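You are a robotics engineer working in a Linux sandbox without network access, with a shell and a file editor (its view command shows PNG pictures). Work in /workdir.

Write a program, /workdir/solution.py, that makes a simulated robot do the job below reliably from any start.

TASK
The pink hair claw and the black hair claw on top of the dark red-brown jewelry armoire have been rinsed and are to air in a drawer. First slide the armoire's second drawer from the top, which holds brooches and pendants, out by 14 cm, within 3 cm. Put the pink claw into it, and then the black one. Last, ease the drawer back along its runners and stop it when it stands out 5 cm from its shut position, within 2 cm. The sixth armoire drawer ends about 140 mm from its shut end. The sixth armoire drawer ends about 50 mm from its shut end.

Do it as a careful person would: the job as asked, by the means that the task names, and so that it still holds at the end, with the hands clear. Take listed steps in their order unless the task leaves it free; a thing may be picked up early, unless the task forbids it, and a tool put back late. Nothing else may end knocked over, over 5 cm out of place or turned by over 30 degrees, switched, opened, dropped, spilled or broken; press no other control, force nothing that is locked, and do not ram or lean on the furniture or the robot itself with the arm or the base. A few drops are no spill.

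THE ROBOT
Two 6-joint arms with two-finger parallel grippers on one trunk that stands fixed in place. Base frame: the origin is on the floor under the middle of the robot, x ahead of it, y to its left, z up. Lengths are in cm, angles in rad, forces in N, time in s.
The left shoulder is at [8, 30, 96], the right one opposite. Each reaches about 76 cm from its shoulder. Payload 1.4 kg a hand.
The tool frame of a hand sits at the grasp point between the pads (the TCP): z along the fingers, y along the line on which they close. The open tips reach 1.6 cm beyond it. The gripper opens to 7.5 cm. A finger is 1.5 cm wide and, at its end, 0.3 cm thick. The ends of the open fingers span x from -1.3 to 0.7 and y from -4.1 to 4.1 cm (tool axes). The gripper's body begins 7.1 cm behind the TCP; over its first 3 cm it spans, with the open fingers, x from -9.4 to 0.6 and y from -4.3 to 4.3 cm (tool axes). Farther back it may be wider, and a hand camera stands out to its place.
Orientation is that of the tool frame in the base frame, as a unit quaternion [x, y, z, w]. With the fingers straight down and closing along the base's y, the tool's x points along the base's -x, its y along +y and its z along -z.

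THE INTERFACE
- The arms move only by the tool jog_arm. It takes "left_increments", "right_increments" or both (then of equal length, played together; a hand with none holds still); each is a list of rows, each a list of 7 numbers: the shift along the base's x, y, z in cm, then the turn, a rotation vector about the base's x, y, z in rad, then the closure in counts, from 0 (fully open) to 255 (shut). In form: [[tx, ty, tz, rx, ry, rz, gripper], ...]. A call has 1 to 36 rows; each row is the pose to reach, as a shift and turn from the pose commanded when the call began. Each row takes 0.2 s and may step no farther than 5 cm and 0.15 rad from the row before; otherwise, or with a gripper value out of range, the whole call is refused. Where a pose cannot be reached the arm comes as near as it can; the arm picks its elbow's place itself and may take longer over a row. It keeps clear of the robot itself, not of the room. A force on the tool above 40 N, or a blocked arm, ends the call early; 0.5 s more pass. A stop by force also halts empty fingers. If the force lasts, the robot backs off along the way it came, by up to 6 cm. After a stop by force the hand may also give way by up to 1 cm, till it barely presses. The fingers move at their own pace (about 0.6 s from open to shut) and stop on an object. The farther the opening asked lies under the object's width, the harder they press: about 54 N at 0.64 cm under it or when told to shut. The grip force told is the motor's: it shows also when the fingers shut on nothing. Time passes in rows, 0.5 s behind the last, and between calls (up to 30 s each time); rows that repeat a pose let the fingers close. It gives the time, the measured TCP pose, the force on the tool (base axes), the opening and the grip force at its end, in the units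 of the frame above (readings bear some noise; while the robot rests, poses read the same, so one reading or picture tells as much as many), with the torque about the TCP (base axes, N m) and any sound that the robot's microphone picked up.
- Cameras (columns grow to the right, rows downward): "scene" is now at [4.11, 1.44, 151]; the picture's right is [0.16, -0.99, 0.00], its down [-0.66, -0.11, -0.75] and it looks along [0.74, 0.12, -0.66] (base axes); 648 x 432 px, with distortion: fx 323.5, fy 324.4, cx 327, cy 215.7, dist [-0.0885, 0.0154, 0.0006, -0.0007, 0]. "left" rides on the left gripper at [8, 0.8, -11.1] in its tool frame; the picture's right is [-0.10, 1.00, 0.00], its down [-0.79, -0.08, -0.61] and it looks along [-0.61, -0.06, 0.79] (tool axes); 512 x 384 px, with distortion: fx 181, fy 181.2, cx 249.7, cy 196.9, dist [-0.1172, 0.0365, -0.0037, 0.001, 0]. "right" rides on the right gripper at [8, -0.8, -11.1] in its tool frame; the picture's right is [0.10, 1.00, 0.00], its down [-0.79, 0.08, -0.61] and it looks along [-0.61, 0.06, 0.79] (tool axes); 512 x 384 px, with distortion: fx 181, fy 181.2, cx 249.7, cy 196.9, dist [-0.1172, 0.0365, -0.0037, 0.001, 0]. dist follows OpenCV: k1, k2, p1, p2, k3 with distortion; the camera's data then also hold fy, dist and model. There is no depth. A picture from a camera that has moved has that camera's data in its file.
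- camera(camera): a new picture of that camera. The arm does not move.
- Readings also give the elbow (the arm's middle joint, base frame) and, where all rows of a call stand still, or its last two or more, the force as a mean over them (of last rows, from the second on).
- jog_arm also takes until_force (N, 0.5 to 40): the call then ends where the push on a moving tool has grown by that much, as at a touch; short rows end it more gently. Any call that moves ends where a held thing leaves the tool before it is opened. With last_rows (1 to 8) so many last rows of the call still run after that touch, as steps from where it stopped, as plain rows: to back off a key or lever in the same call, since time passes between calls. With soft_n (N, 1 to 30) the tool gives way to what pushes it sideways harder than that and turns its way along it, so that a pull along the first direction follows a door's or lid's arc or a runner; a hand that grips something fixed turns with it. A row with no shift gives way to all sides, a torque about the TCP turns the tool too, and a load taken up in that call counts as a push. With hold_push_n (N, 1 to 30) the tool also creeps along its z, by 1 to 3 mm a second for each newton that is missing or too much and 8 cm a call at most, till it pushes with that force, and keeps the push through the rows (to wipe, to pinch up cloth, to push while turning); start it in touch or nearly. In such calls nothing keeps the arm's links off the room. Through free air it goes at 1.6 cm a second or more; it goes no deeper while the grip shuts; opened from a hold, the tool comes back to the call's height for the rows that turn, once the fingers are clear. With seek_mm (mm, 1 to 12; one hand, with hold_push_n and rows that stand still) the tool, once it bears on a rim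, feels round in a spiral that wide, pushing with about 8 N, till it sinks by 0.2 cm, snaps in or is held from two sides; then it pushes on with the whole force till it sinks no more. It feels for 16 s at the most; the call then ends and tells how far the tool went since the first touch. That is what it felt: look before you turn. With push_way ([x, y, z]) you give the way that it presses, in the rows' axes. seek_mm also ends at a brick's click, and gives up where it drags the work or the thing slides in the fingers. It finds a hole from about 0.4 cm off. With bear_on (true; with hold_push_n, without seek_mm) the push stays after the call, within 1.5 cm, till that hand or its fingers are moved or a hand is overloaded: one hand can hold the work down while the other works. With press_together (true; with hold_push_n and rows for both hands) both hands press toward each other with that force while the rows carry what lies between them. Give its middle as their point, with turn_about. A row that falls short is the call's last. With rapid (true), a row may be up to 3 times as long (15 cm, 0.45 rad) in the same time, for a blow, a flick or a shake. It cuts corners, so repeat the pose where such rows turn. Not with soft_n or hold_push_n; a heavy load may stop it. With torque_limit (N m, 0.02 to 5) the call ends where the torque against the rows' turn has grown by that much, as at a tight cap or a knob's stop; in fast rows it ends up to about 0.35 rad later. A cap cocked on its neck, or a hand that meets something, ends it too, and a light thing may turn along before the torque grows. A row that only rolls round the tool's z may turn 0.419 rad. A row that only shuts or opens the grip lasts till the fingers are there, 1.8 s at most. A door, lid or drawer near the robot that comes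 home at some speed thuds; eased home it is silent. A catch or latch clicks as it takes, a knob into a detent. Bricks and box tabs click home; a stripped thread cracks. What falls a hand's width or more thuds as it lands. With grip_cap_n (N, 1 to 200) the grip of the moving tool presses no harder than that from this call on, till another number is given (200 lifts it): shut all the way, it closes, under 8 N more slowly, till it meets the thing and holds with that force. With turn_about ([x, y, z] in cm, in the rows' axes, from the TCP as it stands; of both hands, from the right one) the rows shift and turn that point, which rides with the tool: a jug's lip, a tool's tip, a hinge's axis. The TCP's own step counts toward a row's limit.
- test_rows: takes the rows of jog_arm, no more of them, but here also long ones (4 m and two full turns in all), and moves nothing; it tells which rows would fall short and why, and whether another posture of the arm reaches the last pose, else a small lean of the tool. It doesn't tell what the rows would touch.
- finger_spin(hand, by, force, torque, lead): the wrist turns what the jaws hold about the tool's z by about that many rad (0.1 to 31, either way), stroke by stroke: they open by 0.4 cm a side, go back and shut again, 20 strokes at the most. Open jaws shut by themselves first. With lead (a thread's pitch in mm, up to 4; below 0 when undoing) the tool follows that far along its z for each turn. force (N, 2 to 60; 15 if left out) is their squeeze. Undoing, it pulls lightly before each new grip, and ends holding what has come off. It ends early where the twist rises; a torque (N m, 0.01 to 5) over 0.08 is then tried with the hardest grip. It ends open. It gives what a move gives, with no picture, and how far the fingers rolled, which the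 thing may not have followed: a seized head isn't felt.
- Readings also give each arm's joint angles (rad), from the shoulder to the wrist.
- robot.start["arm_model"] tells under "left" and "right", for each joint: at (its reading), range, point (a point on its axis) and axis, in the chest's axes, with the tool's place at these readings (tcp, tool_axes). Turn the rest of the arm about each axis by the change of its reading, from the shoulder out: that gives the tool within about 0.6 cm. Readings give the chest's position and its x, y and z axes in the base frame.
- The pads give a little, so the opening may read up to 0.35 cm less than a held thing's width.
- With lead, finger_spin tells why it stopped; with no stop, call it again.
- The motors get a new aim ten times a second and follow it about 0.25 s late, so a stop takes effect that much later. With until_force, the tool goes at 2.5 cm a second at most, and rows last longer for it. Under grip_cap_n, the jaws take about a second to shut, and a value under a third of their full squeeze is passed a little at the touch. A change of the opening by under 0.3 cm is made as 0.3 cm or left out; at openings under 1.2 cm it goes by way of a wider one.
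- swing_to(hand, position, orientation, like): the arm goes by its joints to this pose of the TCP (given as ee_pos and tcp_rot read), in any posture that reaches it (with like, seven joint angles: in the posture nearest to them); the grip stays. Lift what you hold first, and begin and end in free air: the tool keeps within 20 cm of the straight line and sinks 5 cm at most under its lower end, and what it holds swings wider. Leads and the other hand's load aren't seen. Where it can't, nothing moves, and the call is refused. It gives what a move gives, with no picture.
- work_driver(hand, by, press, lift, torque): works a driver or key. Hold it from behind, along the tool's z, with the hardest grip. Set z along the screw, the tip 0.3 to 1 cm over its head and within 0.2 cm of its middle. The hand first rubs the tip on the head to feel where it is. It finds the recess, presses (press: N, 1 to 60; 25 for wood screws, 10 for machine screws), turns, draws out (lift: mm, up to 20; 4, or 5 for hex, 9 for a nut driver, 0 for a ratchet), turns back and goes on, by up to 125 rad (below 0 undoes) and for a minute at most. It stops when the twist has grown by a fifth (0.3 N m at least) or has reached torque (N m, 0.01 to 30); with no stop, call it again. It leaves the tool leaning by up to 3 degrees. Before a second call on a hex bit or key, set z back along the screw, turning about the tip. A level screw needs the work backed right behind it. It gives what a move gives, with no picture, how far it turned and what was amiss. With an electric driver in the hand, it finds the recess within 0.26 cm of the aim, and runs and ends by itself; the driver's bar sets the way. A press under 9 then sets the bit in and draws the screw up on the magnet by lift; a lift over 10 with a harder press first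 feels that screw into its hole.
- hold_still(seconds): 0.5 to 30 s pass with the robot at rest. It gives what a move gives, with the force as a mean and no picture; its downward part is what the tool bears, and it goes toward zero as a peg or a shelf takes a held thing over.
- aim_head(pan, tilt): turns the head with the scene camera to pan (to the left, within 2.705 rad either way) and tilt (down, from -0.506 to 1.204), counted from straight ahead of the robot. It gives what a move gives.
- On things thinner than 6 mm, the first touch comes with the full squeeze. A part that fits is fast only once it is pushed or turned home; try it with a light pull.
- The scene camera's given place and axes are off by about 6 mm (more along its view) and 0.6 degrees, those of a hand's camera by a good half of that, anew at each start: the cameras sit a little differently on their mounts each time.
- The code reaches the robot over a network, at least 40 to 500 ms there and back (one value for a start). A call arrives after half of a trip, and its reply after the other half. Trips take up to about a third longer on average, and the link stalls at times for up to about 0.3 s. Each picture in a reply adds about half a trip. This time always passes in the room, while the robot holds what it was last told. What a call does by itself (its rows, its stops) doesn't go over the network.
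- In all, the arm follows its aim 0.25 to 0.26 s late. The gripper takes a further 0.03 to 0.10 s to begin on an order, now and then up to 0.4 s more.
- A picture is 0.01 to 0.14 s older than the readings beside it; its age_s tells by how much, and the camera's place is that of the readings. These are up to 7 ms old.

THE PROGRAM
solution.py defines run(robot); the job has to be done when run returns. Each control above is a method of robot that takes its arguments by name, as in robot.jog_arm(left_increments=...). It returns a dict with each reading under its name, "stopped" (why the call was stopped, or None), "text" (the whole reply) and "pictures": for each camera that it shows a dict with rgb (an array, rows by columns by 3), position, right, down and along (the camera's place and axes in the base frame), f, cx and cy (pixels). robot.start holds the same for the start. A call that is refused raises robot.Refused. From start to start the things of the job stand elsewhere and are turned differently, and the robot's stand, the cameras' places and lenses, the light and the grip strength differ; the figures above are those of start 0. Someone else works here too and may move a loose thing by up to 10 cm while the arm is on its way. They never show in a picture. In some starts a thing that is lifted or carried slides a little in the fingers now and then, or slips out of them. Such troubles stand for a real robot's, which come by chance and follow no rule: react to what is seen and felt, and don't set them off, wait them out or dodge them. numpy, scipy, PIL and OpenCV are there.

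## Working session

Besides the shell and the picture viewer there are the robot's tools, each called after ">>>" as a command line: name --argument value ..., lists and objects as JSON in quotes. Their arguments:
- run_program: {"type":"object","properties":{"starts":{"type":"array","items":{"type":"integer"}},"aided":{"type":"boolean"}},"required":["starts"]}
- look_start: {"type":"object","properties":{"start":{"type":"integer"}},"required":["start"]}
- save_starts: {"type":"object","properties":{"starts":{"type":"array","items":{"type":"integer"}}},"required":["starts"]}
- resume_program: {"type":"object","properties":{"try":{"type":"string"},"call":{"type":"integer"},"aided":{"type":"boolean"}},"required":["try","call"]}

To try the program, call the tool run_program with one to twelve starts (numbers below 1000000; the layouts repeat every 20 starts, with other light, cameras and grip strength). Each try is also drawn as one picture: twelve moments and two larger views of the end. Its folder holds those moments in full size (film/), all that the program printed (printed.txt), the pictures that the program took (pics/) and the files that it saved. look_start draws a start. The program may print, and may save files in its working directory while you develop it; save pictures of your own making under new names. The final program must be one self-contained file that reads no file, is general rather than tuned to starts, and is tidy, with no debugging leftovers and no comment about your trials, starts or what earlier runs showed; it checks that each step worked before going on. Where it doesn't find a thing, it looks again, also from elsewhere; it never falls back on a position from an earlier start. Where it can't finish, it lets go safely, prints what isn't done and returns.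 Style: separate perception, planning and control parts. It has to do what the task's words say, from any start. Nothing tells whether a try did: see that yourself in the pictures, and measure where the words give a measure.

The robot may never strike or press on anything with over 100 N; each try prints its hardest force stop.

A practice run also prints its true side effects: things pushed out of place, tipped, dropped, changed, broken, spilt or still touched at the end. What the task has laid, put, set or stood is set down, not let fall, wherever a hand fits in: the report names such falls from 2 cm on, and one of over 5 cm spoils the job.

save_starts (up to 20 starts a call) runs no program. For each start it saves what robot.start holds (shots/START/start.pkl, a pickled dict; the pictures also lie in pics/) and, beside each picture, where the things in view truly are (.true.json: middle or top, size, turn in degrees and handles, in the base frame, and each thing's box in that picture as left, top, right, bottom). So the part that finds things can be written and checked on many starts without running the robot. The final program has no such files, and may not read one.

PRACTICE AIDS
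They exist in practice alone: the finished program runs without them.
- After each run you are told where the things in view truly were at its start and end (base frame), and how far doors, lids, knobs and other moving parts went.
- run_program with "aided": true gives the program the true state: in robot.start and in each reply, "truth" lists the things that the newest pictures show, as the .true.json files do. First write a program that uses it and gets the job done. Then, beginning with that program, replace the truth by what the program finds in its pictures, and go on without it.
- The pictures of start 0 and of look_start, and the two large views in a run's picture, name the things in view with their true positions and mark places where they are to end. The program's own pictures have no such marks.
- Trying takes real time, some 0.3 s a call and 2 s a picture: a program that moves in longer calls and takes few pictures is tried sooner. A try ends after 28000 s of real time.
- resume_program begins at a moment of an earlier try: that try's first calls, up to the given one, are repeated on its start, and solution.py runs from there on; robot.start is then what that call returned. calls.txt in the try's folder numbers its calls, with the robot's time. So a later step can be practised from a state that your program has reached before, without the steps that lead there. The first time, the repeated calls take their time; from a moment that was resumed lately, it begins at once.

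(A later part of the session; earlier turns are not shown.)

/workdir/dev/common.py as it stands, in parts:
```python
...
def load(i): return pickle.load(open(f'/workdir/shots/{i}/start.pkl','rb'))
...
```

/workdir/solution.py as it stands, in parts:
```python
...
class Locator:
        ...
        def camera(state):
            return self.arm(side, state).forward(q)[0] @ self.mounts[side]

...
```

```bash
cd /workdir && cat src/60_control.py src/70_job.py dev/devtools.py
```

```text
# ------------------------------------------------------------------- control

class Trouble(Exception):
    """A step can't be done."""


class Hand:
    """Moves one arm; poses are those of the true tool in the armoire's frame."""
    MOST_ROWS = 36

    def __init__(self, robot, side, locator):
        self.robot, self.side, self.locator = robot, side, locator
        self.readings = robot.start
        self.closure = 0

    @property
    def arm(self):
        return self.locator.arm(self.side)

    @property
    def joints(self):
        return self.arm.model.inverse(read_tool(self.readings, self.side))[0]

    @property
    def pose(self):
        return self.arm.forward(self.joints)[0]

    @property
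    def gap(self):
        return self.readings[self.side + "_finger_gap"]

    def _jog(self, steps, **options):
        """Play rows of steps from the commanded pose.  Tells whether all of them were played."""
        rows = [[*map(float, step), self.closure] for step in steps]
        self.readings = self.robot.jog_arm(**{self.side + "_increments": rows}, **options)
        trace(self, rows, options)  # dev
        return not self.readings["stopped"] and "out of reach" not in self.readings["text"]

    def follow(self, path, speed, **options):
        """Go along a path of joint angles at `speed` cm a row, starting and stopping gently."""
        model = self.arm.model
        poses = model.forward(path)[0]
        legs = poses[:-1].step_to(poses[1:])
        effort = np.max([np.linalg.norm(legs[:, :3], axis=1) / speed,
                         np.linalg.norm(legs[:, 3:], axis=1) / min(0.11, 0.045 * speed)], 0)
        marks = np.r_[0, np.cumsum(effort + 1e-9)]
        count = int(marks[-1]) + 3
        pace = np.minimum(np.minimum(np.arange(count) + 1, count - np.arange(count)), 3.0)
        at = np.cumsum(pace) * marks[-1] / pace.sum()
        aims = model.forward(np.column_stack([np.interp(at, marks, angles) for angles in path.T]))[0]
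        origin = poses[0]
        for first in range(0, count, self.MOST_ROWS):
            batch = aims[first:first + self.MOST_ROWS]
            if not self._jog(origin.step_to(batch), **options):
                return False
            origin = batch[-1]
        return True

    def go_straight(self, goal, speed, **options):
        here = self.pose
        line = here.nudged(np.outer(np.linspace(0, 1, 12), here.step_to(goal)))
        return self.follow(self.arm.inverse(line)[0], speed, **options)

    def settle(self, goal, within=0.2):
        """Make up for what the soft joints have left the tool short of a goal."""
        for _ in range(3):
            miss = self.pose.step_to(goal)
            if np.linalg.norm(miss * [1, 1, 1, 6, 6, 6]) < within:
                break
            if not self.go_straight(goal, 1.0):
                return False
        return True

    def open_to(self, gap):
        self.closure = round(255 * (1 - gap / FULL_GAP))
        self._jog(np.zeros((2, 6)))

    def shut(self, force):
        self.closure = 255
        self._jog(np.zeros((6, 6)), grip_cap_n=force)


# ------------------------------------------------------------------- the job

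WORKING_OPENING, AIRING_OPENING = 15.4, 5.0
COLOURS = ("pink", "black")
CLAW_SQUEEZE, KNOB_SQUEEZE = 20, 200


class Job:
    def __init__(self, robot):
        self.robot = robot
        self.locator = Locator(robot.start)
        self.hands = {side: Hand(robot, side, self.locator) for side in SIDES}
        self.world = World()
        self.wood = None

    @property
    def arms(self):
        return [hand.arm for hand in self.hands.values()]

    # Looking

    def scene_view(self, picture=None):
        picture = picture or self.robot.camera(camera="scene")["pictures"]["scene"]
        readings = {name: value for side, hand in self.hands.items()
                    for name, value in hand.readings.items() if name.startswith(side)}
        return self.locator.scene_view(picture, readings)

    def find_armoire(self):
        view = self.scene_view(self.robot.start["pictures"]["scene"])
        for pan in (0.0, 0.6, -0.6, None):
            if self.locator.discover(view):
                self.world.robot_base = self.locator.base()
                return
            if pan is not None:
                self.robot.aim_head(pan=pan, tilt=0.75)
                view = self.scene_view()
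        raise Trouble("the armoire is not in sight")

    def face_armoire(self):
        x, y, z = self.locator.base().inverse().carry([(-3, 0, 97)])[0] - self.robot.start["pictures"]["scene"]["position"]
        self.robot.aim_head(pan=float(np.arctan2(y, x)), tilt=float(np.arctan2(-z, np.hypot(x, y))))

    def look_from_head(self, doubt=0.3):
        view = self.scene_view()
        opening = self.locator.fit_scene_view(view, self.world.opening, doubt)
        if opening is None:
            raise Trouble("the armoire is lost from sight")
        self.world.opening = opening
        return view

    def look_from_hand(self, hand, doubt=0.1, held=None):
        picture = self.robot.camera(camera=hand.side)["pictures"][hand.side]
        view = self.locator.hand_view(picture, hand.side, hand.gap, held)
        opening = self.locator.fit_hand_view(view, hand.side, self.world.opening, doubt)
        if opening is not None:
            self.world.opening = opening
        return view

    def survey_claws(self, colours):
        view = self.look_from_head()
        finder = ClawFinder(view)
        self.wood = finder.wood
        for colour in colours:
            self.world.claws.pop(colour, None)
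            claw = finder.find(colour)
            note("claw", colour, claw)  # dev
            if claw:
                self.world.claws[colour] = claw
        self.world.trinkets = find_trinkets(view, self.world.opening)

    # Moving

    def travel(self, hand, end, held=None, world=None):
        body = Body.of(hand.arm, hand.gap, held)
        path, room = plan_route(body, hand.joints, end, world or self.world, carrying=held is not None)
        note("route", hand.side, "room", room)  # dev
        if room < -0.7:
            raise Trouble("there is no free way for the arm")
        return hand.follow(path, 2.0 if held else 3.5)

    def travel_to(self, hand, goal, held=None, world=None):
        return self.travel(hand, hand.arm.inverse(goal)[0], held, world)

    def park(self, hand):
        if np.abs(hand.joints - PARKED).max() > 0.1:
            self.travel(hand, PARKED)

    # The drawer

    def slide_drawer(self, goal):
        for _ in range(4):
            plans = [plan_knob_grip(arm, self.world, goal) for arm in self.arms]
            plan = min(plans, key=lambda stroke: stroke.cost)
            note("knob plans", [describe(p) for p in plans])  # dev
            if not plan.feasible:
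                raise Trouble("the knob is out of reach")
            hand = self.hands[plan.arm.side]
            self.slide_by_knob(hand, plan, goal)
            self.park(hand)
            self.look_from_head(doubt=1.0)
            if abs(self.world.opening - goal) < 0.8:
                return
        raise Trouble("the drawer doesn't come to rest where it should")

    def slide_by_knob(self, hand, plan, goal):
        planned_at = self.world.opening
        hand.open_to(plan.gap)
        self.travel_to(hand, plan.pose.shifted(plan.way * 1.5))
        self.look_from_hand(hand, doubt=0.3)
        hand.go_straight(plan.pose.shifted(plan.way * 0.6), 1.5)
        self.look_from_hand(hand, doubt=0.3)
        grip = plan.pose.shifted((self.world.opening - planned_at) * OUT)
        hand.settle(grip.shifted(plan.way * 0.4))
        if hand.go_straight(grip, 0.5, until_force=10):
            hand.settle(grip, 0.3)
        hand.shut(KNOB_SQUEEZE)
        if abs(hand.gap - KNOB_WIDTH) < 0.5:
            self.draw(hand, goal)
        hand.open_to(plan.gap)
        hand.go_straight(hand.pose.shifted(plan.way), 1.0)

    def draw(self, hand, goal):
        """Slide the drawer, whose knob the hand holds, and then take the strain off the arm."""
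        asked, start = 0.0, hand.pose.p[0]
        for _ in range(4):
            rest = goal - self.world.opening
            if abs(rest) < 0.3 or abs(hand.gap - KNOB_WIDTH) > 0.5:
                break
            before = hand.pose
            hand.go_straight(before.shifted(rest * OUT), 0.8)
            asked += rest
            self.world.opening += hand.pose.p[0] - before.p[0]
            if abs(rest) > 3:
                start -= hand.pose.p[0]
                self.look_from_hand(hand, doubt=0.5)
                start += hand.pose.p[0]
        strain = np.clip(asked - (hand.pose.p[0] - start), -3, 3)
        hand.go_straight(hand.pose.shifted(-0.8 * strain * OUT), 0.8)

    # The claws

    def stow(self, colour, waiting):
        for _ in range(6):
            self.survey_claws(waiting)
            if colour not in self.world.claws:
                raise Trouble(f"the {colour} claw is not to be seen")
            plan = plan_transfer(self.arms, self.world, colour)
            if not plan:
                raise Trouble(f"the {colour} claw is out of reach")
            note("transfer", colour, plan.grip.endwise, plan.grip.width, describe(plan.take), describe(plan.put))  # dev
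            hand = self.hands[plan.take.arm.side]
            held = self.take(hand, colour, plan)
            done = held is not None and self.put(hand, colour, plan, held)
            self.park(hand)
            if done:
                return
        raise Trouble(f"the {colour} claw can't be held")

    def take(self, hand, colour, plan):
        """Grip and lift a claw.  Gives its pose in the tool's frame, or None if that failed."""
        take, claw = plan.take, self.world.claws[colour]
        tool_on_claw = claw.pose.inverse() @ take.pose
        hand.open_to(take.gap)
        self.travel_to(hand, take.outset.shifted(2 * UP))
        for share in (1.0, 0.45, 0.0):
            view = self.look_from_hand(hand)
            seen = ClawFinder(view, self.wood).refine(colour, claw)
            note("refined", seen.spot - claw.spot, np.degrees(seen.yaw - claw.yaw), seen.match)  # dev
            keep("claw", view, None, claw=seen, colour=colour)  # dev
            if seen.match < 0.3:
                return None
            goal = (seen.pose @ tool_on_claw).shifted(share * take.way)
            if not (hand.go_straight(goal, 0.8) and hand.settle(goal)):
                hand.go_straight(take.outset, 1.0)
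                return None
        self.look_from_hand(hand)  # dev
        hand.shut(CLAW_SQUEEZE)
        held = aligned(hand.pose.inverse() @ seen.pose, plan.grip)
        self.world = self.world.without(colour)
        if hand.gap > 0.8 and hand.go_straight(hand.pose.shifted(LIFT * UP), 0.8) and hand.gap > 0.8:
            return held
        hand.open_to(take.gap)
        hand.go_straight(take.outset.shifted(2 * UP), 1.0)
        return None

    def put(self, hand, colour, plan, held):
        """Carry the held claw into the drawer and let it go.  Tells whether that worked."""
        put = plan_set_down(hand.arm, self.world, held, plan.grip.width, hand.pose.R)
        note("put", describe(put))  # dev
        if not self.travel_to(hand, put.outset, held):
            return False
        for share in (0.5, 0.0):
            self.look_from_hand(hand, held=held)
            goal = put.along(share)
            if not (hand.go_straight(goal, 0.8, until_force=12) and hand.settle(goal, 0.3)):
                break
        self.look_from_hand(hand, held=held)  # dev
        kept = hand.gap > 0.8
        lying = hand.pose @ held
        hand.open_to(put.gap)
        hand.go_straight(hand.pose.shifted(put.way), 1.0)
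        self.world.claws[colour] = Claw(np.r_[lying.carry([CLAW_MIDDLE])[0, :2], TRAY_Z], np.arctan2(*lying.R[1::-1, 0]))
        return kept

    def do(self):
        self.find_armoire()
        self.face_armoire()
        for hand in self.hands.values():
            self.park(hand)
        self.survey_claws(COLOURS)
        self.slide_drawer(WORKING_OPENING)
        for index, colour in enumerate(COLOURS):
            self.stow(colour, COLOURS[index:])
        self.look_from_head()  # dev
        self.slide_drawer(AIRING_OPENING)


def aligned(held, grip):
    """A claw's pose in the tool's frame once the pads have squared it up and centred it."""
    axis = held.R[:, 0 if grip.endwise else 1 + (grip is BY_HEIGHT)]
    R = turn(np.cross(axis, ALONG) * np.sign(axis[1])) @ held.R
    middle = held.carry(grip.contacts).mean(0) * [1, 0, 1]
    return Pose(R, middle - R @ grip.contacts.mean(0))


def run(robot):
    robot = Recorder(robot)  # dev
    try:
        Job(robot).do()
    except Trouble as trouble:
        print("Not done:", trouble)
    finally:  # dev
        robot.save()  # dev


import pickle, time, traceback
np.set_printoptions(suppress=True, linewidth=220, precision=2, legacy='1.25')
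KEPT = []; CALLS = []; LINES = []
def note(*a):
    LINES.append(f"[{len(CALLS)}] " + " ".join(f"{x:.2f}" if isinstance(x, (float, np.floating)) else str(x) for x in a))
def keep(kind, view, fit, **more):
    pose = fit.pose if fit else view.pose
    if 'claw' in more: more['claw'] = vars(more['claw'])
    KEPT.append(dict(kind=kind, call=len(CALLS) - 1, pose=(pose.R, pose.p), hidden=np.packbits(view.hidden), fit=fit and dict(opening=fit.opening, cover=fit.cover, support=fit.support, count=fit.count), **more))
def describe(s):
    z = s.pose.R[:, 2]
    return f"{s.arm.side[0]} c{s.cost:.1f} r{s.room:.1f} s{s.slack:.2f} p{np.degrees(np.arccos(-z[2])):.0f} az{np.degrees(np.arctan2(z[1], z[0])):.0f} y{np.degrees(np.arcsin(s.pose.R[2, 1])):.0f} at{s.pose.p.round(1)}"
def trace(hand, rows, options):
    r = hand.readings; s = hand.side
    odd = [l[:200] for l in r['text'].split('\n') if any(k in l.lower() for k in ('sound', 'reach', 'short', 'heard')) ]
    note("  jog", s[0], len(rows), np.array(rows[-1][:3]), "->", hand.pose.p, "F", np.array(r[s + '_force']).round(0), "gap", hand.gap, r[s + '_finger_force'], r['stopped'] or '', *odd)
class Recorder:
    def __init__(self, robot):
        self.robot = robot; self.start = robot.start; self.Refused = robot.Refused; self.t0 = time.time()
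    def __getattr__(self, name):
        def call(**kw):
            r = getattr(self.robot, name)(**kw); CALLS.append((name, kw, r)); return r
        return call
    def save(self):
        pickle.dump(dict(start=self.start, calls=CALLS, kept=KEPT), open('log.pkl', 'wb'))
        open('notes.txt', 'w').write("\n".join(LINES) + "\n")
        print('calls', len(CALLS), 'wall', round(time.time() - self.t0))
```

```bash
cd /workdir && ls runs && cat runs/008_start13/notes.txt | cut -c1-260 && cat runs/008_start13/printed.txt; ls runs/008_start13
```

```text
002_start1
003_start1
004_start1
005_start1
006_start13
007_start10
008_start10
008_start13
[0] mount left [-0.23 -0.14 -0.  ] 0.94
[0] mount right [-0.26 -0.15  0.25] 0.88
[0] discover 0.53 0.75 268
[1] route left room 0.82
[2]   jog l 13 [-15.51   8.96  29.04] -> [ 56.69 -26.34 117.45] F [-0.  1. -1.] gap 7.49 0.10 
[2] route right room 0.47
[3]   jog r 15 [ -5.67 -14.33  29.14] -> [  4.86  31.79 117.34] F [ 1.  1. -4.] gap 7.49 0.00 
[4] scene 0.83 478 opening -0.03 0.15
[4] claw pink Claw(spot=array([ -6.79,   9.74, 103.1 ]), yaw=2.3079766790986254, rest='upright', match=0.9153488238933215)
[4] claw black Claw(spot=array([-12.49,  -4.55, 103.1 ]), yaw=1.2655735218171689, rest='upright', match=0.6972574744290371)
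[4] knob plans ['l c0.6 r1.2 s0.27 p80 az-179 y3 at[ 0.1 -0.  87.4]', 'r c2.0 r1.2 s0.16 p79 az-168 y-46 at[-0.1  0.5 88.3]']
[5]   jog l 2 [0. 0. 0.] -> [ 56.8  -26.26 117.59] F [ 1. -0.  0.] gap 4.39 0.00 
[5] route left room 6.00
[6]   jog l 25 [ 17.02 -50.54 -28.39] -> [10.44  0.22 89.86] F [2. 1. 4.] gap 4.39 0.00 
[7] hand left 0.96 574 tcp moved [-0.49 -0.62 -1.44  0.14 -3.61 -1.73] opening 0.07 dq [-0.49  0.03 -0.07  3.65 -2.13  0.46]
[8]   jog l 6 [ 3.92 -4.07 -0.27] -> [ 4.48  0.07 87.9 ] F [-3.  6.  2.] gap 4.39 0.00 
[9] hand left 0.90 553 tcp moved [ 0.09  0.37 -0.29  0.05  0.29 -0.04] opening 0.02 dq [ 0.02  0.7  -0.09  2.74 -1.61  0.55]
[10]   jog l 4 [ 1.55 -0.78  0.3 ] -> [ 2.92  0.13 87.95] F [-3.  4.  2.] gap 4.39 0.00 
[11]   jog l 8 [ 2.21 -1.74 -0.49] -> [ 0.14 -0.16 87.48] F [-3.  3.  2.] gap 4.39 0.10 
[12]   jog l 6 [0. 0. 0.] -> [ 0.11 -0.11 87.41] F [-3.  4.  2.] gap 2.05 50.40 
[13]   jog l 22 [-11.55  10.17  -0.18] -> [14.73  0.1  87.43] F [ 5. -6.  0.] gap 2.05 50.10 
[14] hand left 0.88 497 tcp moved [ 0.15 -0.12 -0.26 -0.25  0.47 -0.03] opening 14.56 dq [ 0.11  1.53  0.36  0.97 -1.44  0.19]
[15]   jog l 4 [-0.63  0.55 -0.03] -> [15.59 -0.02 87.16] F [ 6. -9. -1.] gap 2.05 50.80 
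[16]   jog l 3 [ 0.53 -0.47  0.02] -> [15.55 -0.16 87.12] F [-1.  1.  0.] gap 2.05 49.50 
[17]   jog l 2 [0. 0. 0.] -> [15.66 -0.32 86.85] F [-0.  1. -0.] gap 4.46 0.10 
[18]   jog l 9 [-5.26  4.51  0.97] -> [22.45 -0.5  87.27] F [ 3. -2. -3.] gap 4.46 0.10 
[18] route left room 1.77
[19]   jog l 23 [-7.99 42.38 28.62] -> [ 55.56 -27.5  117.05] F [ 2. -1. -1.] gap 4.46 0.00 
[20] scene 0.89 373 opening 15.29 0.14
[21] scene 0.90 373 opening 15.28 0.13
[21] claw pink Claw(spot=array([ -6.81,   9.74, 103.1 ]), yaw=2.2383737350591555, rest='upright', match=0.9109374542249238)
[21] claw black Claw(spot=array([-12.47,  -4.58, 103.1 ]), yaw=1.2523567366602615, rest='upright', match=0.710052105496238)
[21] transfer pink True 6.00 r c1.6 r0.7 s0.12 p27 az-142 y-0 at[ -6.2  10.2 105.5] r c2.1 r1.2 s0.61 p43 az-170 y7 at[ 3.2  0.2 87. ]
[22]   jog r 2 [0. 0. 0.] -> [  4.19  31.04 117.53] F [ 1.  1. -1.] gap 7.49 0.10 
[22] route right room 5.25
[23]   jog r 9 [18.74  8.88 -4.23] -> [ -3.72  12.11 113.2 ] F [-7. -0. -8.] gap 7.49 0.10 
[24] hand right 0.90 339 tcp moved [ 1.01  1.82  0.47  0.55  1.47 -0.65] opening 15.28 dq [ 0.1  -1.74  1.34 -0.36  1.3  -0.51]
[24] refined [ 0.07  0.03 -0.02] -1.50 0.95
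[25]   jog r 7 [ 2.13  0.69 -2.43] -> [ -3.73  12.16 111.57] F [2. 0. 3.] gap 7.49 0.00 
[26]   jog r 3 [ 0.23  0.02 -0.28] -> [ -3.88  11.95 111.29] F [1. 0. 0.] gap 7.49 0.00 
[27] hand right 0.91 353 tcp moved [-0.01  0.07 -0.12  0.    0.04 -0.07] opening 15.24 dq [ 0.1  -1.7   1.62 -0.71  1.33 -0.51]
[27] refined [-0.07  0.15  0.06] -4.90 0.98
[28]   jog r 7 [ 1.63 -0.19 -3.02] -> [ -5.23  10.8  107.97] F [2. 0. 2.] gap 7.49 0.00 
[29]   jog r 3 [-0.18 -0.24  0.18] -> [ -5.3   10.91 107.86] F [ 3. -1.  2.] gap 7.49 0.10 
[30]   jog r 3 [-0.16 -0.11  0.29] -> [ -5.31  11.11 108.2 ] F [-2.  0. -3.] gap 7.49 0.00 
[31] hand right 0.92 349 tcp moved [ 0.08 -0.2  -0.08 -0.09 -0.01  0.17] opening 15.16 dq [ 0.41 -1.63  1.73 -0.94  1.33 -0.35]
[31] refined [0.1  0.1  0.05] -5.37 0.97
[32]   jog r 6 [ 1.09 -0.07 -2.6 ] -> [ -5.9   10.36 106.08] F [-1.  2. -0.] gap 7.49 0.00 
[33]   jog r 3 [ 0.22 -0.04 -0.56] -> [ -6.05  10.25 105.36] F [1. 1. 2.] gap 7.49 0.20 
[34] hand right 0.87 336 tcp moved [ 0.03 -0.05 -0.06 -0.07  0.02  0.14] opening 15.09 dq [ 0.49 -1.67  1.96 -1.2   1.27 -0.39]
[35]   jog r 6 [0. 0. 0.] -> [ -6.06  10.22 105.27] F [-2.  0.  0.] gap 6.01 17.00 
[36]   jog r 6 [-0.04 -0.    2.95] -> [ -6.1   10.18 108.27] F [-6.  0. -5.] gap 6.01 17.40 
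[36] put r c3.1 r1.1 s0.19 p44 az172 y-7 at[ 3.  -0.2 86.8]
[36] route right room 2.18
[37]   jog r 16 [ -4.41  19.29 -11.67] -> [  4.46   1.92 103.48] F [-2. -1. -1.] gap 3.70 0.00 stopped in row 10 (right hand): the held thing left the tool; the commanded pose is now the measured one heard: thud
[37] route right room 3.14
[38]   jog r 13 [-20.93 -22.3   14.41] -> [  6.02  32.5  117.09] F [1. 2. 4.] gap 0.00 34.60 
[39] scene 0.89 373 opening 15.24 0.13
[39] claw pink None
[39] claw black Claw(spot=array([-12.61,  -4.69, 103.1 ]), yaw=1.2220614994724694, rest='upright', match=0.7194184967577777)
Not done: the pink claw is not to be seen
calls 39 wall 208
calls.txt
film
film.png
log.pkl
notes.txt
pics
printed.txt
solution.py
```

```bash
cd /workdir && cat runs/008_start10/notes.txt | cut -c1-220 | tail -90; cat dev/lib.py dev/show.py dev/cl.py
```

```text
[25] refined [-0.15 -0.32  0.2 ] -5.60 0.94
[26]   jog l 6 [ 1.01  0.3  -2.4 ] -> [ -0.08 -18.14 109.82] F [9. 4. 6.] gap 7.50 0.00 
[27]   jog l 3 [-0.45  0.27  0.46] -> [  0.17 -18.41 109.85] F [ 2. -0. -0.] gap 7.50 0.00 
[28]   jog l 3 [-0.19  0.01  0.43] -> [  0.32 -18.42 110.27] F [-1.  0. -2.] gap 7.50 0.10 
[29] hand left 0.81 299 tcp moved [-0.21  0.21 -0.2   0.15 -0.26 -0.24] opening 15.85 dq [ 0.41 -0.06 -0.64 -0.7   2.36  3.16]
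[29] refined [-0.08 -0.4   0.03] -6.08 0.83
[30]   jog l 7 [ 1.96  0.67 -2.67] -> [ -1.35 -18.66 108.81] F [-1. -1.  1.] gap 7.50 0.10 
[31]   jog l 4 [ 0.56  0.11 -1.38] -> [ -1.95 -18.8  107.42] F [-1. -0.  0.] gap 7.50 0.00 
[32] hand left 0.75 292 tcp moved [ 0.11 -0.16 -0.03  0.11 -0.11  0.23] opening 15.85 dq [ 0.16 -0.12 -0.53 -0.62  2.29  3.19]
[32] refined [-0.03 -0.44 -0.09] -5.47 0.62
[33]   jog l 6 [ 1.91  0.11 -2.3 ] -> [ -3.73 -19.11 104.88] F [-4. -1. -2.] gap 7.50 0.10 
[34]   jog l 3 [ 0.07 -0.18  0.21] -> [ -4.01 -19.03 104.98] F [3. 2. 1.] gap 7.50 0.00 
[35]   jog l 3 [-0.22 -0.12  0.12] -> [ -4.07 -18.99 104.92] F [6. 2. 5.] gap 7.50 0.00 
[36]   jog l 3 [-0.28 -0.09  0.18] -> [ -3.57 -18.88 105.03] F [7. 3. 4.] gap 7.50 0.10 
[37] hand left 0.72 290 tcp moved [ 0.05 -0.05 -0.06  0.05 -0.1  -0.18] opening 15.85 dq [ 0.03 -0.11 -0.46 -0.54  2.07  2.96]
[38]   jog l 6 [0. 0. 0.] -> [ -3.57 -18.88 104.95] F [-1.  0.  0.] gap 3.15 17.50 
[39]   jog l 6 [0.04 0.02 3.02] -> [ -3.45 -18.77 108.  ] F [-7. -3. -4.] gap 3.15 17.40 
[39] put l c1.3 r1.5 s0.98 p37 az177 y-3 at[ 4.1 -7.2 86.7]
[39] route left room 2.07
[40]   jog l 16 [-11.61 -12.01 -11.31] -> [ 8.67 -7.61 96.39] F [7. 2. 2.] gap 3.15 17.30 
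[41] hand left 0.76 463 tcp moved [ 0.08  0.39  0.24 -0.22  0.14  0.03] opening 15.66 dq [ 0.73 -0.51 -0.53 -0.27  2.65  3.42]
[42]   jog l 9 [ 2.24  0.36 -4.95] -> [ 6.36 -7.42 92.38] F [-0. -0.  1.] gap 3.15 17.20 
[43]   jog l 3 [-0.05 -0.03 -0.68] -> [ 6.33 -7.41 91.68] F [1. 0. 2.] gap 3.15 17.40 
[44] hand left 0.74 405 tcp moved [-0.07  0.05 -0.08 -0.05 -0.2  -0.03] opening 15.47 dq [ 0.84 -0.17 -0.83 -0.11  2.75  3.44]
[45]   jog l 9 [ 2.12 -0.01 -4.88] -> [ 3.98 -7.27 86.81] F [-3.  1.  3.] gap 3.15 17.50 
[46] hand left 0.65 218 tcp moved [ 0.1   0.02 -0.02  0.22  0.39 -0.44] opening 15.57 dq [ 0.74 -0.38 -0.28 -0.8   2.23  3.15]
[47]   jog l 2 [0. 0. 0.] -> [ 4.12 -7.24 86.74] F [-3.  0.  2.] gap 4.45 0.70 
[48]   jog l 14 [-4.57  0.05 10.02] -> [ 8.99 -7.41 95.63] F [-2. -2. -3.] gap 4.45 0.00 
[48] route left room 3.05
[49]   jog l 11 [-19.4    4.65  22.41] -> [ 28.27 -13.92 118.53] F [ 1.  0. -1.] gap 4.45 0.10 
[50] scene 0.87 350 opening 15.85 0.15
[50] claw black Claw(spot=array([ -9.52,  15.91, 103.1 ]), yaw=-0.30623031945876245, rest='upright', match=0.6852979287119498)
[50] transfer black False 3.10 l c2.5 r0.6 s0.12 p54 az162 y0 at[ -8.5  15.6 105. ] l c1.9 r1.5 s0.98 p40 az-179 y1 at[ 3.8  7.5 87.2]
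[51]   jog l 2 [0. 0. 0.] -> [ 28.31 -13.91 118.57] F [ 1. -0.  0.] gap 7.46 0.00 
[51] route left room 4.99
[52]   jog l 16 [ 33.78 -24.99  -7.95] -> [ -3.36  13.93 111.13] F [-2.  1. -1.] gap 7.46 0.00 
[53] hand left 0.82 158 tcp moved [-0.02 -0.27  0.07 -0.35  0.14  0.58] opening 15.85 dq [ 0.66 -0.47 -0.31 -0.67  2.86  3.14]
[53] refined [ 0.03 -0.2  -0.08] -3.37 0.74
[54]   jog l 5 [ 0.17 -0.04 -2.37] -> [ -3.95  14.07 108.2 ] F [ 5. -3.  3.] gap 7.46 0.00 
[55]   jog l 3 [-0.38  0.3   0.61] -> [ -3.62  13.84 108.62] F [ 4. -2.  2.] gap 7.46 0.10 
[56]   jog l 3 [-0.03  0.11  0.19] -> [ -3.57  13.72 108.79] F [ 5. -2.  3.] gap 7.46 0.10 
[57] hand left 0.80 171 tcp moved [-0.44  0.66 -0.5   0.19  0.69 -0.78] opening 15.85 dq [ 1.15  0.55 -0.16 -2.56  2.69  2.93]
[57] refined [ 0.03  0.03 -0.16] -4.10 0.56
[58]   jog l 6 [ 2.33 -0.25 -1.68] -> [ -5.73  14.53 107.22] F [-6.  2. -3.] gap 7.46 0.10 
[59]   jog l 3 [ 0.6  -0.25 -0.63] -> [ -6.52  14.88 106.74] F [-9.  2. -5.] gap 7.46 0.00 
[60]   jog l 3 [-0.22  0.02 -0.16] -> [ -6.43  14.85 106.76] F [-3.  1. -1.] gap 7.46 0.10 
[61]   jog l 3 [-0.13  0.   -0.18] -> [ -6.36  14.87 106.43] F [ 2. -1.  2.] gap 7.46 0.10 
[62] hand left 0.87 163 tcp moved [-0.08  0.02  0.04  0.2   0.12 -0.26] opening 15.85 dq [ 1.04  0.58 -0.17 -2.77  2.3   2.82]
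[62] refined [ 0.06  0.06 -0.2 ] -4.40 0.46
[63]   jog l 6 [ 2.13 -0.5  -1.65] -> [ -8.02  15.52 104.66] F [-8.  2. -3.] gap 7.46 0.00 
[64]   jog l 3 [ 0.49 -0.01  0.13] -> [ -8.81  15.72 105.19] F [ 3. -1.  2.] gap 7.46 0.20 
[65]   jog l 3 [-0.33  0.12 -0.39] -> [ -8.61  15.59 104.38] F [ 4. -2.  1.] gap 7.46 0.10 
[66]   jog l 3 [-0.11  0.01  0.4 ] -> [ -8.6   15.59 104.39] F [-3.  1. -2.] gap 7.46 0.10 
[67] hand left 0.82 154 tcp moved [ 0.1   0.06  0.11  0.2  -0.06 -0.42] opening 15.85 dq [ 0.99  0.36 -0.04 -2.69  1.8   2.71]
[68]   jog l 6 [0. 0. 0.] -> [ -8.43  15.55 104.65] F [-2. -0.  0.] gap 3.15 17.30 
[69]   jog l 6 [-0.02  0.    3.  ] -> [ -8.42  15.5  108.15] F [-3.  0. -1.] gap 3.15 17.00 
[69] put l c2.0 r1.4 s0.92 p42 az-170 y7 at[ 3.8  6.2 87. ]
[69] route left room 2.55
[70]   jog l 16 [-18.76   6.33 -11.02] -> [ 9.61  7.91 96.61] F [ 3. -2.  2.] gap 3.15 17.00 
[71] hand left 0.87 443 tcp moved [ 0.61 -0.44  0.59 -0.01 -0.    0.37] opening 15.79 dq [ 0.87 -1.38  0.55 -1.45  1.94  2.92]
[72]   jog l 10 [ 3.44  0.87 -5.24] -> [ 6.55  6.75 92.61] F [-1. -0.  2.] gap 3.15 17.20 
[73]   jog l 3 [-0.12 -0.16 -0.56] -> [ 6.76  6.77 91.95] F [ 1. -2.  2.] gap 3.15 17.30 
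[74] hand left 0.83 373 tcp moved [-0.05 -0.09 -0.15 -0.16 -0.02  0.06] opening 15.75 dq [ 0.78 -1.16  0.63 -1.71  2.03  2.81]
[75]   jog l 10 [ 2.86  0.78 -4.82] -> [ 3.86  6.23 87.06] F [-4.  1.  1.] gap 3.15 17.50 
[76] hand left 0.69 131 tcp moved [ 0.02 -0.02 -0.32 -0.5  -0.53  0.76] opening 15.71 dq [ 1.   -0.32 -0.08 -0.9   2.83  3.49]
[77]   jog l 2 [0. 0. 0.] -> [ 3.83  6.17 86.7 ] F [-4.  0.  1.] gap 4.45 0.10 
[78]   jog l 14 [-5.68 -2.01 10.01] -> [ 9.61  7.64 95.67] F [ 0.  0. -2.] gap 4.45 0.10 
[78] route left room 2.75
[79]   jog l 14 [-20.03  19.48  22.43] -> [ 28.03 -13.84 118.46] F [ 0. -2. -1.] gap 4.45 0.10 
[80] scene 0.88 350 opening 15.86 0.15
[80] knob plans ['l c2.3 r1.2 s0.34 p58 az-169 y17 at[16.1  0.  87.8]', 'r c9.0 r0.4 s0.11 p59 az-151 y37 at[16.1  0.1 87.9]']
[81]   jog l 2 [0. 0. 0.] -> [ 28.04 -13.84 118.48] F [ 0. -2. -2.] gap 4.45 0.00 
[81] route left room 0.24
[82]   jog l 12 [  4.08 -14.83 -25.2 ] -> [25.13  1.67 93.69] F [ 2. -1.  1.] gap 4.45 0.00 
[83] hand left 0.89 527 tcp moved [ 0.3   0.11  0.28 -0.14  0.63 -0.07] opening 15.70 dq [ 2.02 -0.79 -0.23 -0.32  3.84  3.93]
[84]   jog l 7 [ 5.75  1.62 -3.83] -> [19.63  0.76 90.28] F [-2. -1.  3.] gap 4.45 0.00 
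[85] hand left 0.88 524 tcp moved [-0.07  0.   -0.18  0.06  0.32 -0.01] opening 15.81 dq [ 2.03 -0.3   0.22 -1.62  3.93  3.83]
[86]   jog l 4 [ 1.12  0.4  -0.74] -> [18.78  0.23 88.92] F [-4.  1.  0.] gap 4.45 0.10 
[87]   jog l 3 [ 0.41 -0.19  0.43] -> [18.3   0.54 89.34] F [-2.  0. -2.] gap 4.45 0.00 
[88]   jog l 8 [ 2.19  0.72 -1.49] -> [16.22  0.11 87.84] F [-3. -0.  1.] gap 4.45 0.00 
[89]   jog l 6 [0. 0. 0.] -> [16.2   0.12 87.82] F [-3. -2.  1.] gap 2.02 59.20 
[90]   jog l 16 [10.83  1.09 -0.02] -> [ 5.92  0.31 87.8 ] F [-8. -2.  2.] gap 2.02 58.80 
[91] hand left 0.91 600 tcp moved [-0.22 -0.17 -0.   -0.05 -0.42  0.08] opening 5.54 dq [ 1.61 -0.03 -0.48 -0.83  3.61  3.68]
[92]   jog l 3 [0.54 0.05 0.  ] -> [ 5.16  0.14 87.81] F [-10.  -2.   2.] gap 2.02 58.40 
[93]   jog l 3 [-0.42 -0.04 -0.  ] -> [ 5.18  0.15 87.82] F [-4. -2.  3.] gap 2.02 59.00 
[94]   jog l 2 [0. 0. 0.] -> [ 4.8   0.08 88.13] F [-1. -1.  1.] gap 4.42 0.00 
[95]   jog l 9 [-5.68 -1.64  3.7 ] -> [10.14  1.07 91.84] F [ 3. -1. -1.] gap 4.42 0.10 
[95] route left room 4.97
[96]   jog l 14 [-19.23  12.82  26.42] -> [ 28.63 -13.8  117.77] F [ 1.  0. -3.] gap 4.42 0.10 
[97] scene 0.80 440 opening 4.95 0.16
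import glob,sys
sys.path.insert(0,'/workdir/dev')
_src=''.join(open(f).read() for f in sorted(glob.glob('/workdir/src/[0-9]*.py')))+open('/workdir/dev/devtools.py').read()
exec(compile(_src,'/workdir/dev/_all.py','exec')); open('/workdir/dev/_all.py','w').write(_src)
from common import load,truth,frame,runlog,gamma,grid
import pickle,time
def true_frame(i):
    o,R=frame(truth(i%20)); return Pose(R,o)
def overlay(view,fitter,fit,s=2,g=.7):
    im=cv2.resize(gamma(view.rgb[:,:,::-1],g),None,fx=s,fy=s,interpolation=cv2.INTER_CUBIC)
    px,n,_=fitter._lay_out(fit)
    for p in px: cv2.circle(im,tuple(int(x) for x in ((p+.5)*s-.5)*8),8,(0,255,0),-1,cv2.LINE_AA,3)
    return im
def tile(ims,cols,name='a'):
    ims=list(ims)
    while len(ims)%cols: ims.append(ims[0]*0)
    cv2.imwrite(f'/workdir/view/{name}.png',np.vstack([np.hstack(ims[j:j+cols]) for j in range(0,len(ims),cols)]))
from lib import *
def runfile(n): return pickle.load(open(glob.glob(f'/workdir/runs/{int(n):03d}*')[0]+'/log.pkl','rb'))
def kept_view(L,k):
    pic=list(L['calls'][k['call']][2]['pictures'].values())[0]; v=View(pic); v.pose=Pose(*k['pose'])
    v.hidden=np.unpackbits(k['hidden'])[:v.hidden.size].reshape(v.hidden.shape); return v
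def draw(L,call,s=1.5,g=.75):
    ks=[k for k in L['kept'] if k['call']==call-1]
    if not ks: return cv2.resize(gamma(list(L['calls'][call-1][2]['pictures'].values())[0]['rgb'][:,:,::-1],g),(int(512*s),int(384*s)))
    k=ks[0]; v=kept_view(L,k)
    if k['fit']: im=overlay(v,EdgeFitter(v,armoire_edges(),sight_blockers),Fit(v.pose,k['fit']['opening'],None),s,g)
    else: im=cv2.resize(gamma(v.rgb[:,:,::-1],g),None,fx=s,fy=s)
    for k2 in ks:
        if 'claw' in k2:
            v.pose=Pose(*k2['pose']); C=Claw(**k2['claw']).pose
            cv2.polylines(im,((v.project(C.carry(CLAW_TEETH.reshape(-1,3)))+.5)*s).astype(np.int32).reshape(-1,4,2),False,(0,255,255),1)
            for p in CLAW_BARS+CLAW_WINGS: cv2.polylines(im,[cv2.convexHull(((v.project(C.carry(p))+.5)*s).astype(np.int32))],True,(0,255,255),1)
    for c in cv2.findContours(v.hidden,cv2.RETR_LIST,cv2.CHAIN_APPROX_SIMPLE)[0]: cv2.polylines(im,[(c*s).astype(np.int32)],True,(255,100,0),1)
    if k['kind']=='scene':
        c=(v.project(np.array([[-5,0,97.]]))[0]*s).astype(int); im=cv2.resize(cv2.getRectSubPix(im,(int(300*s),int(225*s)),tuple(map(float,c))),(int(512*s),int(384*s)))
    cv2.putText(im,str(call),(3,18),0,.6,(0,255,255),2); return im
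if __name__=='__main__':
    L=runfile(sys.argv[1]); calls=eval(sys.argv[2]); cols=int(sys.argv[3]) if len(sys.argv)>3 else 2
    tile([draw(L,c,1.5 if cols==2 else 1.) for c in calls],cols)
from lib import *
def true_claws(i):
    T=true_frame(i); out=[]
    for t in truth(i%20):
        if t['name']=='hair claw':
            y=np.radians(t['yaw']); a=np.array([np.cos(y),np.sin(y),0]); w=np.array([-a[1],a[0],0])
            c=np.array(t['centre'])-w*0.8; c[2]=103.1
            out.append(T.inverse()@level_pose(c,y))
    return out
def views():
    out=[]
    for pic,cam,r,start,(R,p),l in pickle.load(open('/workdir/view/fits.pkl','rb')):
        v=View(pic); v.pose=Pose(R,p); out.append((v,cam,r,start,l))
    return out
```

```bash
cd /workdir && cat runs/008_start13/calls.txt | sed -n 30,42p | cut -c1-200; export OMP_NUM_THREADS=1 OPENBLAS_NUM_THREADS=1; python3 - <<'E'
import pickle
L=pickle.load(open('runs/008_start13/log.pkl','rb'))
calls=[(n,k) for n,k,r in L['calls'][34:37]]
print(L['calls'][36][2]['text'])
src=f"""CALLS={calls!r}
def run(robot):
    for n,k in CALLS:
        if 'grip_cap_n' in k: k['grip_cap_n']=45
        r=getattr(robot,n)(**k); print(r['time'],r['right_ee_pos'],r['right_finger_gap'],r['right_finger_force'],r['stopped'])
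    robot.camera(camera='right'); robot.camera(camera='scene')
"""
open('solution.py','w').write(src)
E
```

```text
30 80.0 s jog_arm
31 80.1 s camera
32 84.2 s jog_arm
33 85.4 s jog_arm
34 85.6 s camera
35 89.9 s jog_arm
36 91.8 s jog_arm
37 98.8 s jog_arm
38 102.8 s jog_arm
39 102.9 s camera
time: 98.8
left_ee_pos: [24.3, 38.99, 118.18]
left_tcp_rot: [-0.202, 0.875, 0.097, 0.429]
left_force: [-1.2, 0.8, -0.2]
left_ft_torque: [-0.01, 0.0, 0.02]
left_finger_gap: 4.46
left_finger_force: 0.1
left_joint angles: [-0.466, -0.6, 0.0, 1.581, 1.251, 1.557, -0.005]
left_elbow: [-5.49, 24.21, 117.8]
right_ee_pos: [45.26, -16.55, 103.13]
right_tcp_rot: [0.19, 0.953, -0.09, 0.217]
right_force: [-1.5, -1.4, -1.0]
right_ft_torque: [0.0, -0.03, 0.06]
right_finger_gap: 3.7
right_finger_force: 0.0
right_joint angles: [0.417, 0.473, 0.0, 1.037, 1.365, 1.967, 0.756]
right_elbow: [18.8, -24.31, 119.5]
right joints allow a turn about the tool's z of: [1.222, -2.967]
chest position: [0.01, 0.0, 96.01]
chest axes: [[1.0, 0.0, 0.0], [0.0, 1.0, 0.0], [0.0, 0.0, 1.0]]
head pan, tilt: [-0.36, 0.808]
heard: thud
stopped in row 10 (right hand): the held thing left the tool; the commanded pose is now the measured one
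```

>>> resume_program --try "008_start13" --call 34

```text
start 13: the program ran to its end; ended at 93 s after 5 calls; force stops 0; side effects: claw was dropped, not set down; hair claw was let fall 22 cm into its place; picture: runs/009_start13/film.png
truly, at the start (base frame, cm): sixth armoire drawer middle [60.1, -26.8, 86.4], slid to 0.0 (shut 0.0, open 20.0); hair claw middle [47.7, -29.6, 105.2], turned 79.0 degrees; hair claw middle [61.9, -22.0, 105.2], turned 30.0 degrees; scrunchie middle [45.4, 34.6, 73.6]; round hairbrush middle [58.6, 30.7, 79.2], turned -135.0 degrees; witch hazel bottle cap middle [58.6, 37.3, 82.2], turned -105.0 degrees; face wash tube middle [58.3, 23.3, 81.7], turned -105.0 degrees; witch hazel bottle middle [58.6, 37.3, 77.5], turned -105.0 degrees; pink hair claw jaw middle [49.4, -29.9, 104.4], turned to -0.0 degrees (shut 0.0, open 45.0); shower caddy middle [63.1, 29.0, 80.7], turned -93.0 degrees; blue lotion bottle pump middle [67.9, 29.2, 86.8], slid to -0.0 (shut 0.0, open 1.2); green bubble bath bottle flip top middle [67.5, 21.8, 83.0], turned to -0.0 degrees (shut 0.0, open 150.0); micellar water bottle cap middle [68.5, 36.2, 83.6], turned -105.0 degrees; lotion bottle middle [67.9, 28.8, 78.3], turned -93.0 degrees; bubble bath bottle middle [67.6, 21.8, 77.5], turned -93.0 degrees; micellar water bottle middle [68.5, 36.2, 78.3], turned -105.0 degrees
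truly, at the end (base frame, cm): sixth armoire drawer middle [48.6, -16.8, 86.4], slid to 15.28 (shut 0.0, open 20.0); hair claw middle [41.9, -17.2, 84.8], turned 40.0 degrees; sixth armoire drawer tray top [52.8, -20.3, 84.1], turned -131.0 degrees; pink hair claw jaw middle [42.4, -17.8, 86.5], turned to -0.0 degrees (shut 0.0, open 45.0); pendant middle [46.7, -14.6, 84.5], turned 154.0 degrees; brooch middle [52.8, -20.3, 84.5], turned 137.0 degrees; brooch middle [39.4, -22.7, 84.5], turned 94.0 degrees; top armoire drawer middle [60.9, -27.5, 93.9], slid to 0.0 (shut 0.0, open 20.0); pendant middle [47.2, -27.2, 84.5], turned 148.0 degrees; brooch middle [52.5, -7.8, 84.5], turned 96.0 degrees; pendant middle [58.6, -13.8, 84.5], turned -122.0 degrees; armoire lid middle [64.3, -30.7, 102.2], turned to -0.0 degrees (shut 0.0, open 88.0); brooch middle [52.9, -32.7, 84.5], turned -155.0 degrees; brooch middle [64.8, -19.1, 84.5], turned 176.0 degrees; fifth armoire drawer middle [60.0, -26.7, 77.0], slid to 0.0 (shut 0.0, open 20.0); hair oil bottle middle [76.1, -24.7, 108.5], turned -115.0 degrees
truly, parts that move: sixth armoire drawer slides from 0 (shut) to 200 (open) mm: 0 at the start, 0 to 152.8 on the way, 152.8 at the end; pink hair claw jaw turns from 0 (shut) to 45 (open) degrees: -0 at the start, -0 to -0 on the way, -0 at the end; blue lotion bottle pump slides from 0 (shut) to 12 (open) mm: -0 at the start, -0 to -0 on the way, -0 at the end; green bubble bath bottle flip top turns from 0 (shut) to 150 (open) degrees: -0 at the start, -0 to -0 on the way, -0 at the end; top armoire drawer slides from 0 (shut) to 200 (open) mm: 0 at the start, 0 to 0 on the way, 0 at the end; fifth armoire drawer slides from 0 (shut) to 200 (open) mm: 0 at the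 start, 0 to 0 on the way, 0 at the end; black hair claw jaw turns from 0 (shut) to 45 (open) degrees: -0 at the start, -0 to -0 on the way, -0 at the end; fourth armoire drawer slides from 0 (shut) to 200 (open) mm: 0 at the start, 0 to 0 on the way, 0 at the end
87.7 [47.87, -29.81, 105.04] 6.01 49.8 None
89.5 [47.89, -29.82, 108.03] 6.01 49.5 None
92.6 [45.4, -16.51, 103.24] 0.0 38.7 stopped in row 10 (right hand): the held thing left the tool; the commanded pose is now the measured one
```

```bash
cd /workdir && ls runs/009_start13/pics runs/008_start10/pics | head -80; export OMP_NUM_THREADS=1 OPENBLAS_NUM_THREADS=1; python3 - <<'E'
import cv2,glob,numpy as np
fs=sorted(glob.glob('runs/009_start13/pics/*right.png'))[-1:]+[f for f in sorted(glob.glob('runs/008_start10/pics/*left.png'))][-7:-4]
print(fs)
ims=[cv2.resize(cv2.imread(f),None,fx=1.5,fy=1.5) for f in fs]
cv2.imwrite('view/a.png',np.vstack([np.hstack(ims[:2]),np.hstack(ims[2:])]))
E
```

```text
runs/008_start10/pics:
000_left.json
000_left.png
000_right.json
000_right.png
000_scene.json
000_scene.png
005_scene.json
005_scene.png
009_left.json
009_left.png
011_left.json
011_left.png
020_left.json
020_left.png
028_scene.json
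028_scene.png
029_scene.json
029_scene.png
033_left.json
033_left.png
038_left.json
038_left.png
042_left.json
042_left.png
048_left.json
048_left.png
054_left.json
054_left.png
058_left.json
058_left.png
060_left.json
060_left.png
065_scene.json
065_scene.png
069_left.json
069_left.png
074_left.json
074_left.png
080_left.json
080_left.png
085_left.json
085_left.png
091_left.json
091_left.png
094_left.json
094_left.png
097_left.json
097_left.png
101_scene.json
101_scene.png
104_left.json
104_left.png
107_left.json
107_left.png
114_left.json
114_left.png
120_scene.json
120_scene.png

runs/009_start13/pics:
046_right.json
046_right.png
051_right.json
051_right.png
052_scene.json
052_scene.png
['runs/009_start13/pics/051_right.png', 'runs/008_start10/pics/085_left.png', 'runs/008_start10/pics/091_left.png', 'runs/008_start10/pics/094_left.png']
```

View /workdir/view/a.png

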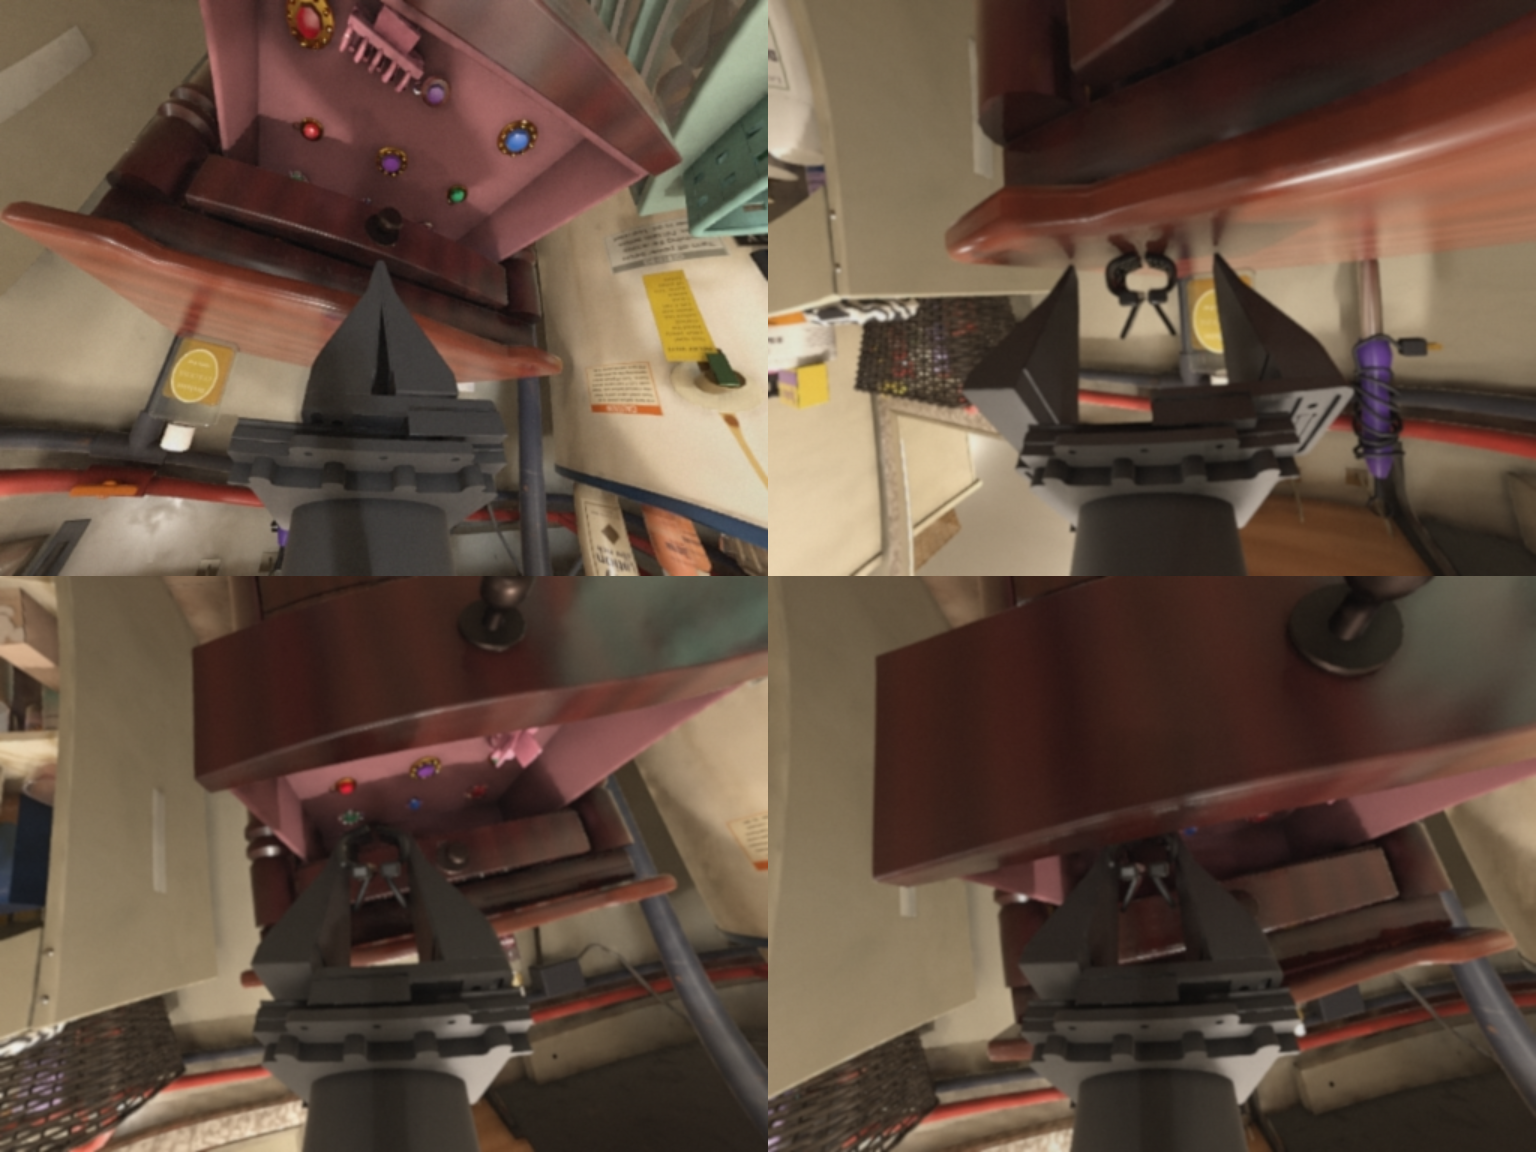

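```bash
cd /workdir && export OMP_NUM_THREADS=1 OPENBLAS_NUM_THREADS=1; python3 - <<'E'
import cv2,glob,numpy as np
rows=[]
for f,(x,y,w,h) in [('runs/009_start13/pics/051_right.png',(130,0,320,160)),('runs/008_start10/pics/091_left.png',(160,70,320,160))]:
    im=cv2.imread(f)[y:y+h,x:x+w].astype(np.float32)
    s=np.log(cv2.GaussianBlur(im,(0,0),.6)+10); L=s.mean(-1); R=s[...,2]-s[...,1]; B=s[...,0]-s[...,1]
    def g(a,lo,hi): return cv2.applyColorMap((np.clip((a-lo)/(hi-lo),0,1)*255).astype(np.uint8),cv2.COLORMAP_TURBO)
    t=[im.astype(np.uint8),g(L,3.5,5.3),g(R,0.2,.9),g(B,-.1,.3)]
    t=[cv2.resize(a,None,fx=2.3,fy=2.3,interpolation=cv2.INTER_CUBIC) for a in t]
    rows+=[np.hstack(t[:2]),np.hstack(t[2:])]
cv2.imwrite('view/a.png',np.vstack(rows))
E
```

```text
(no output)
```

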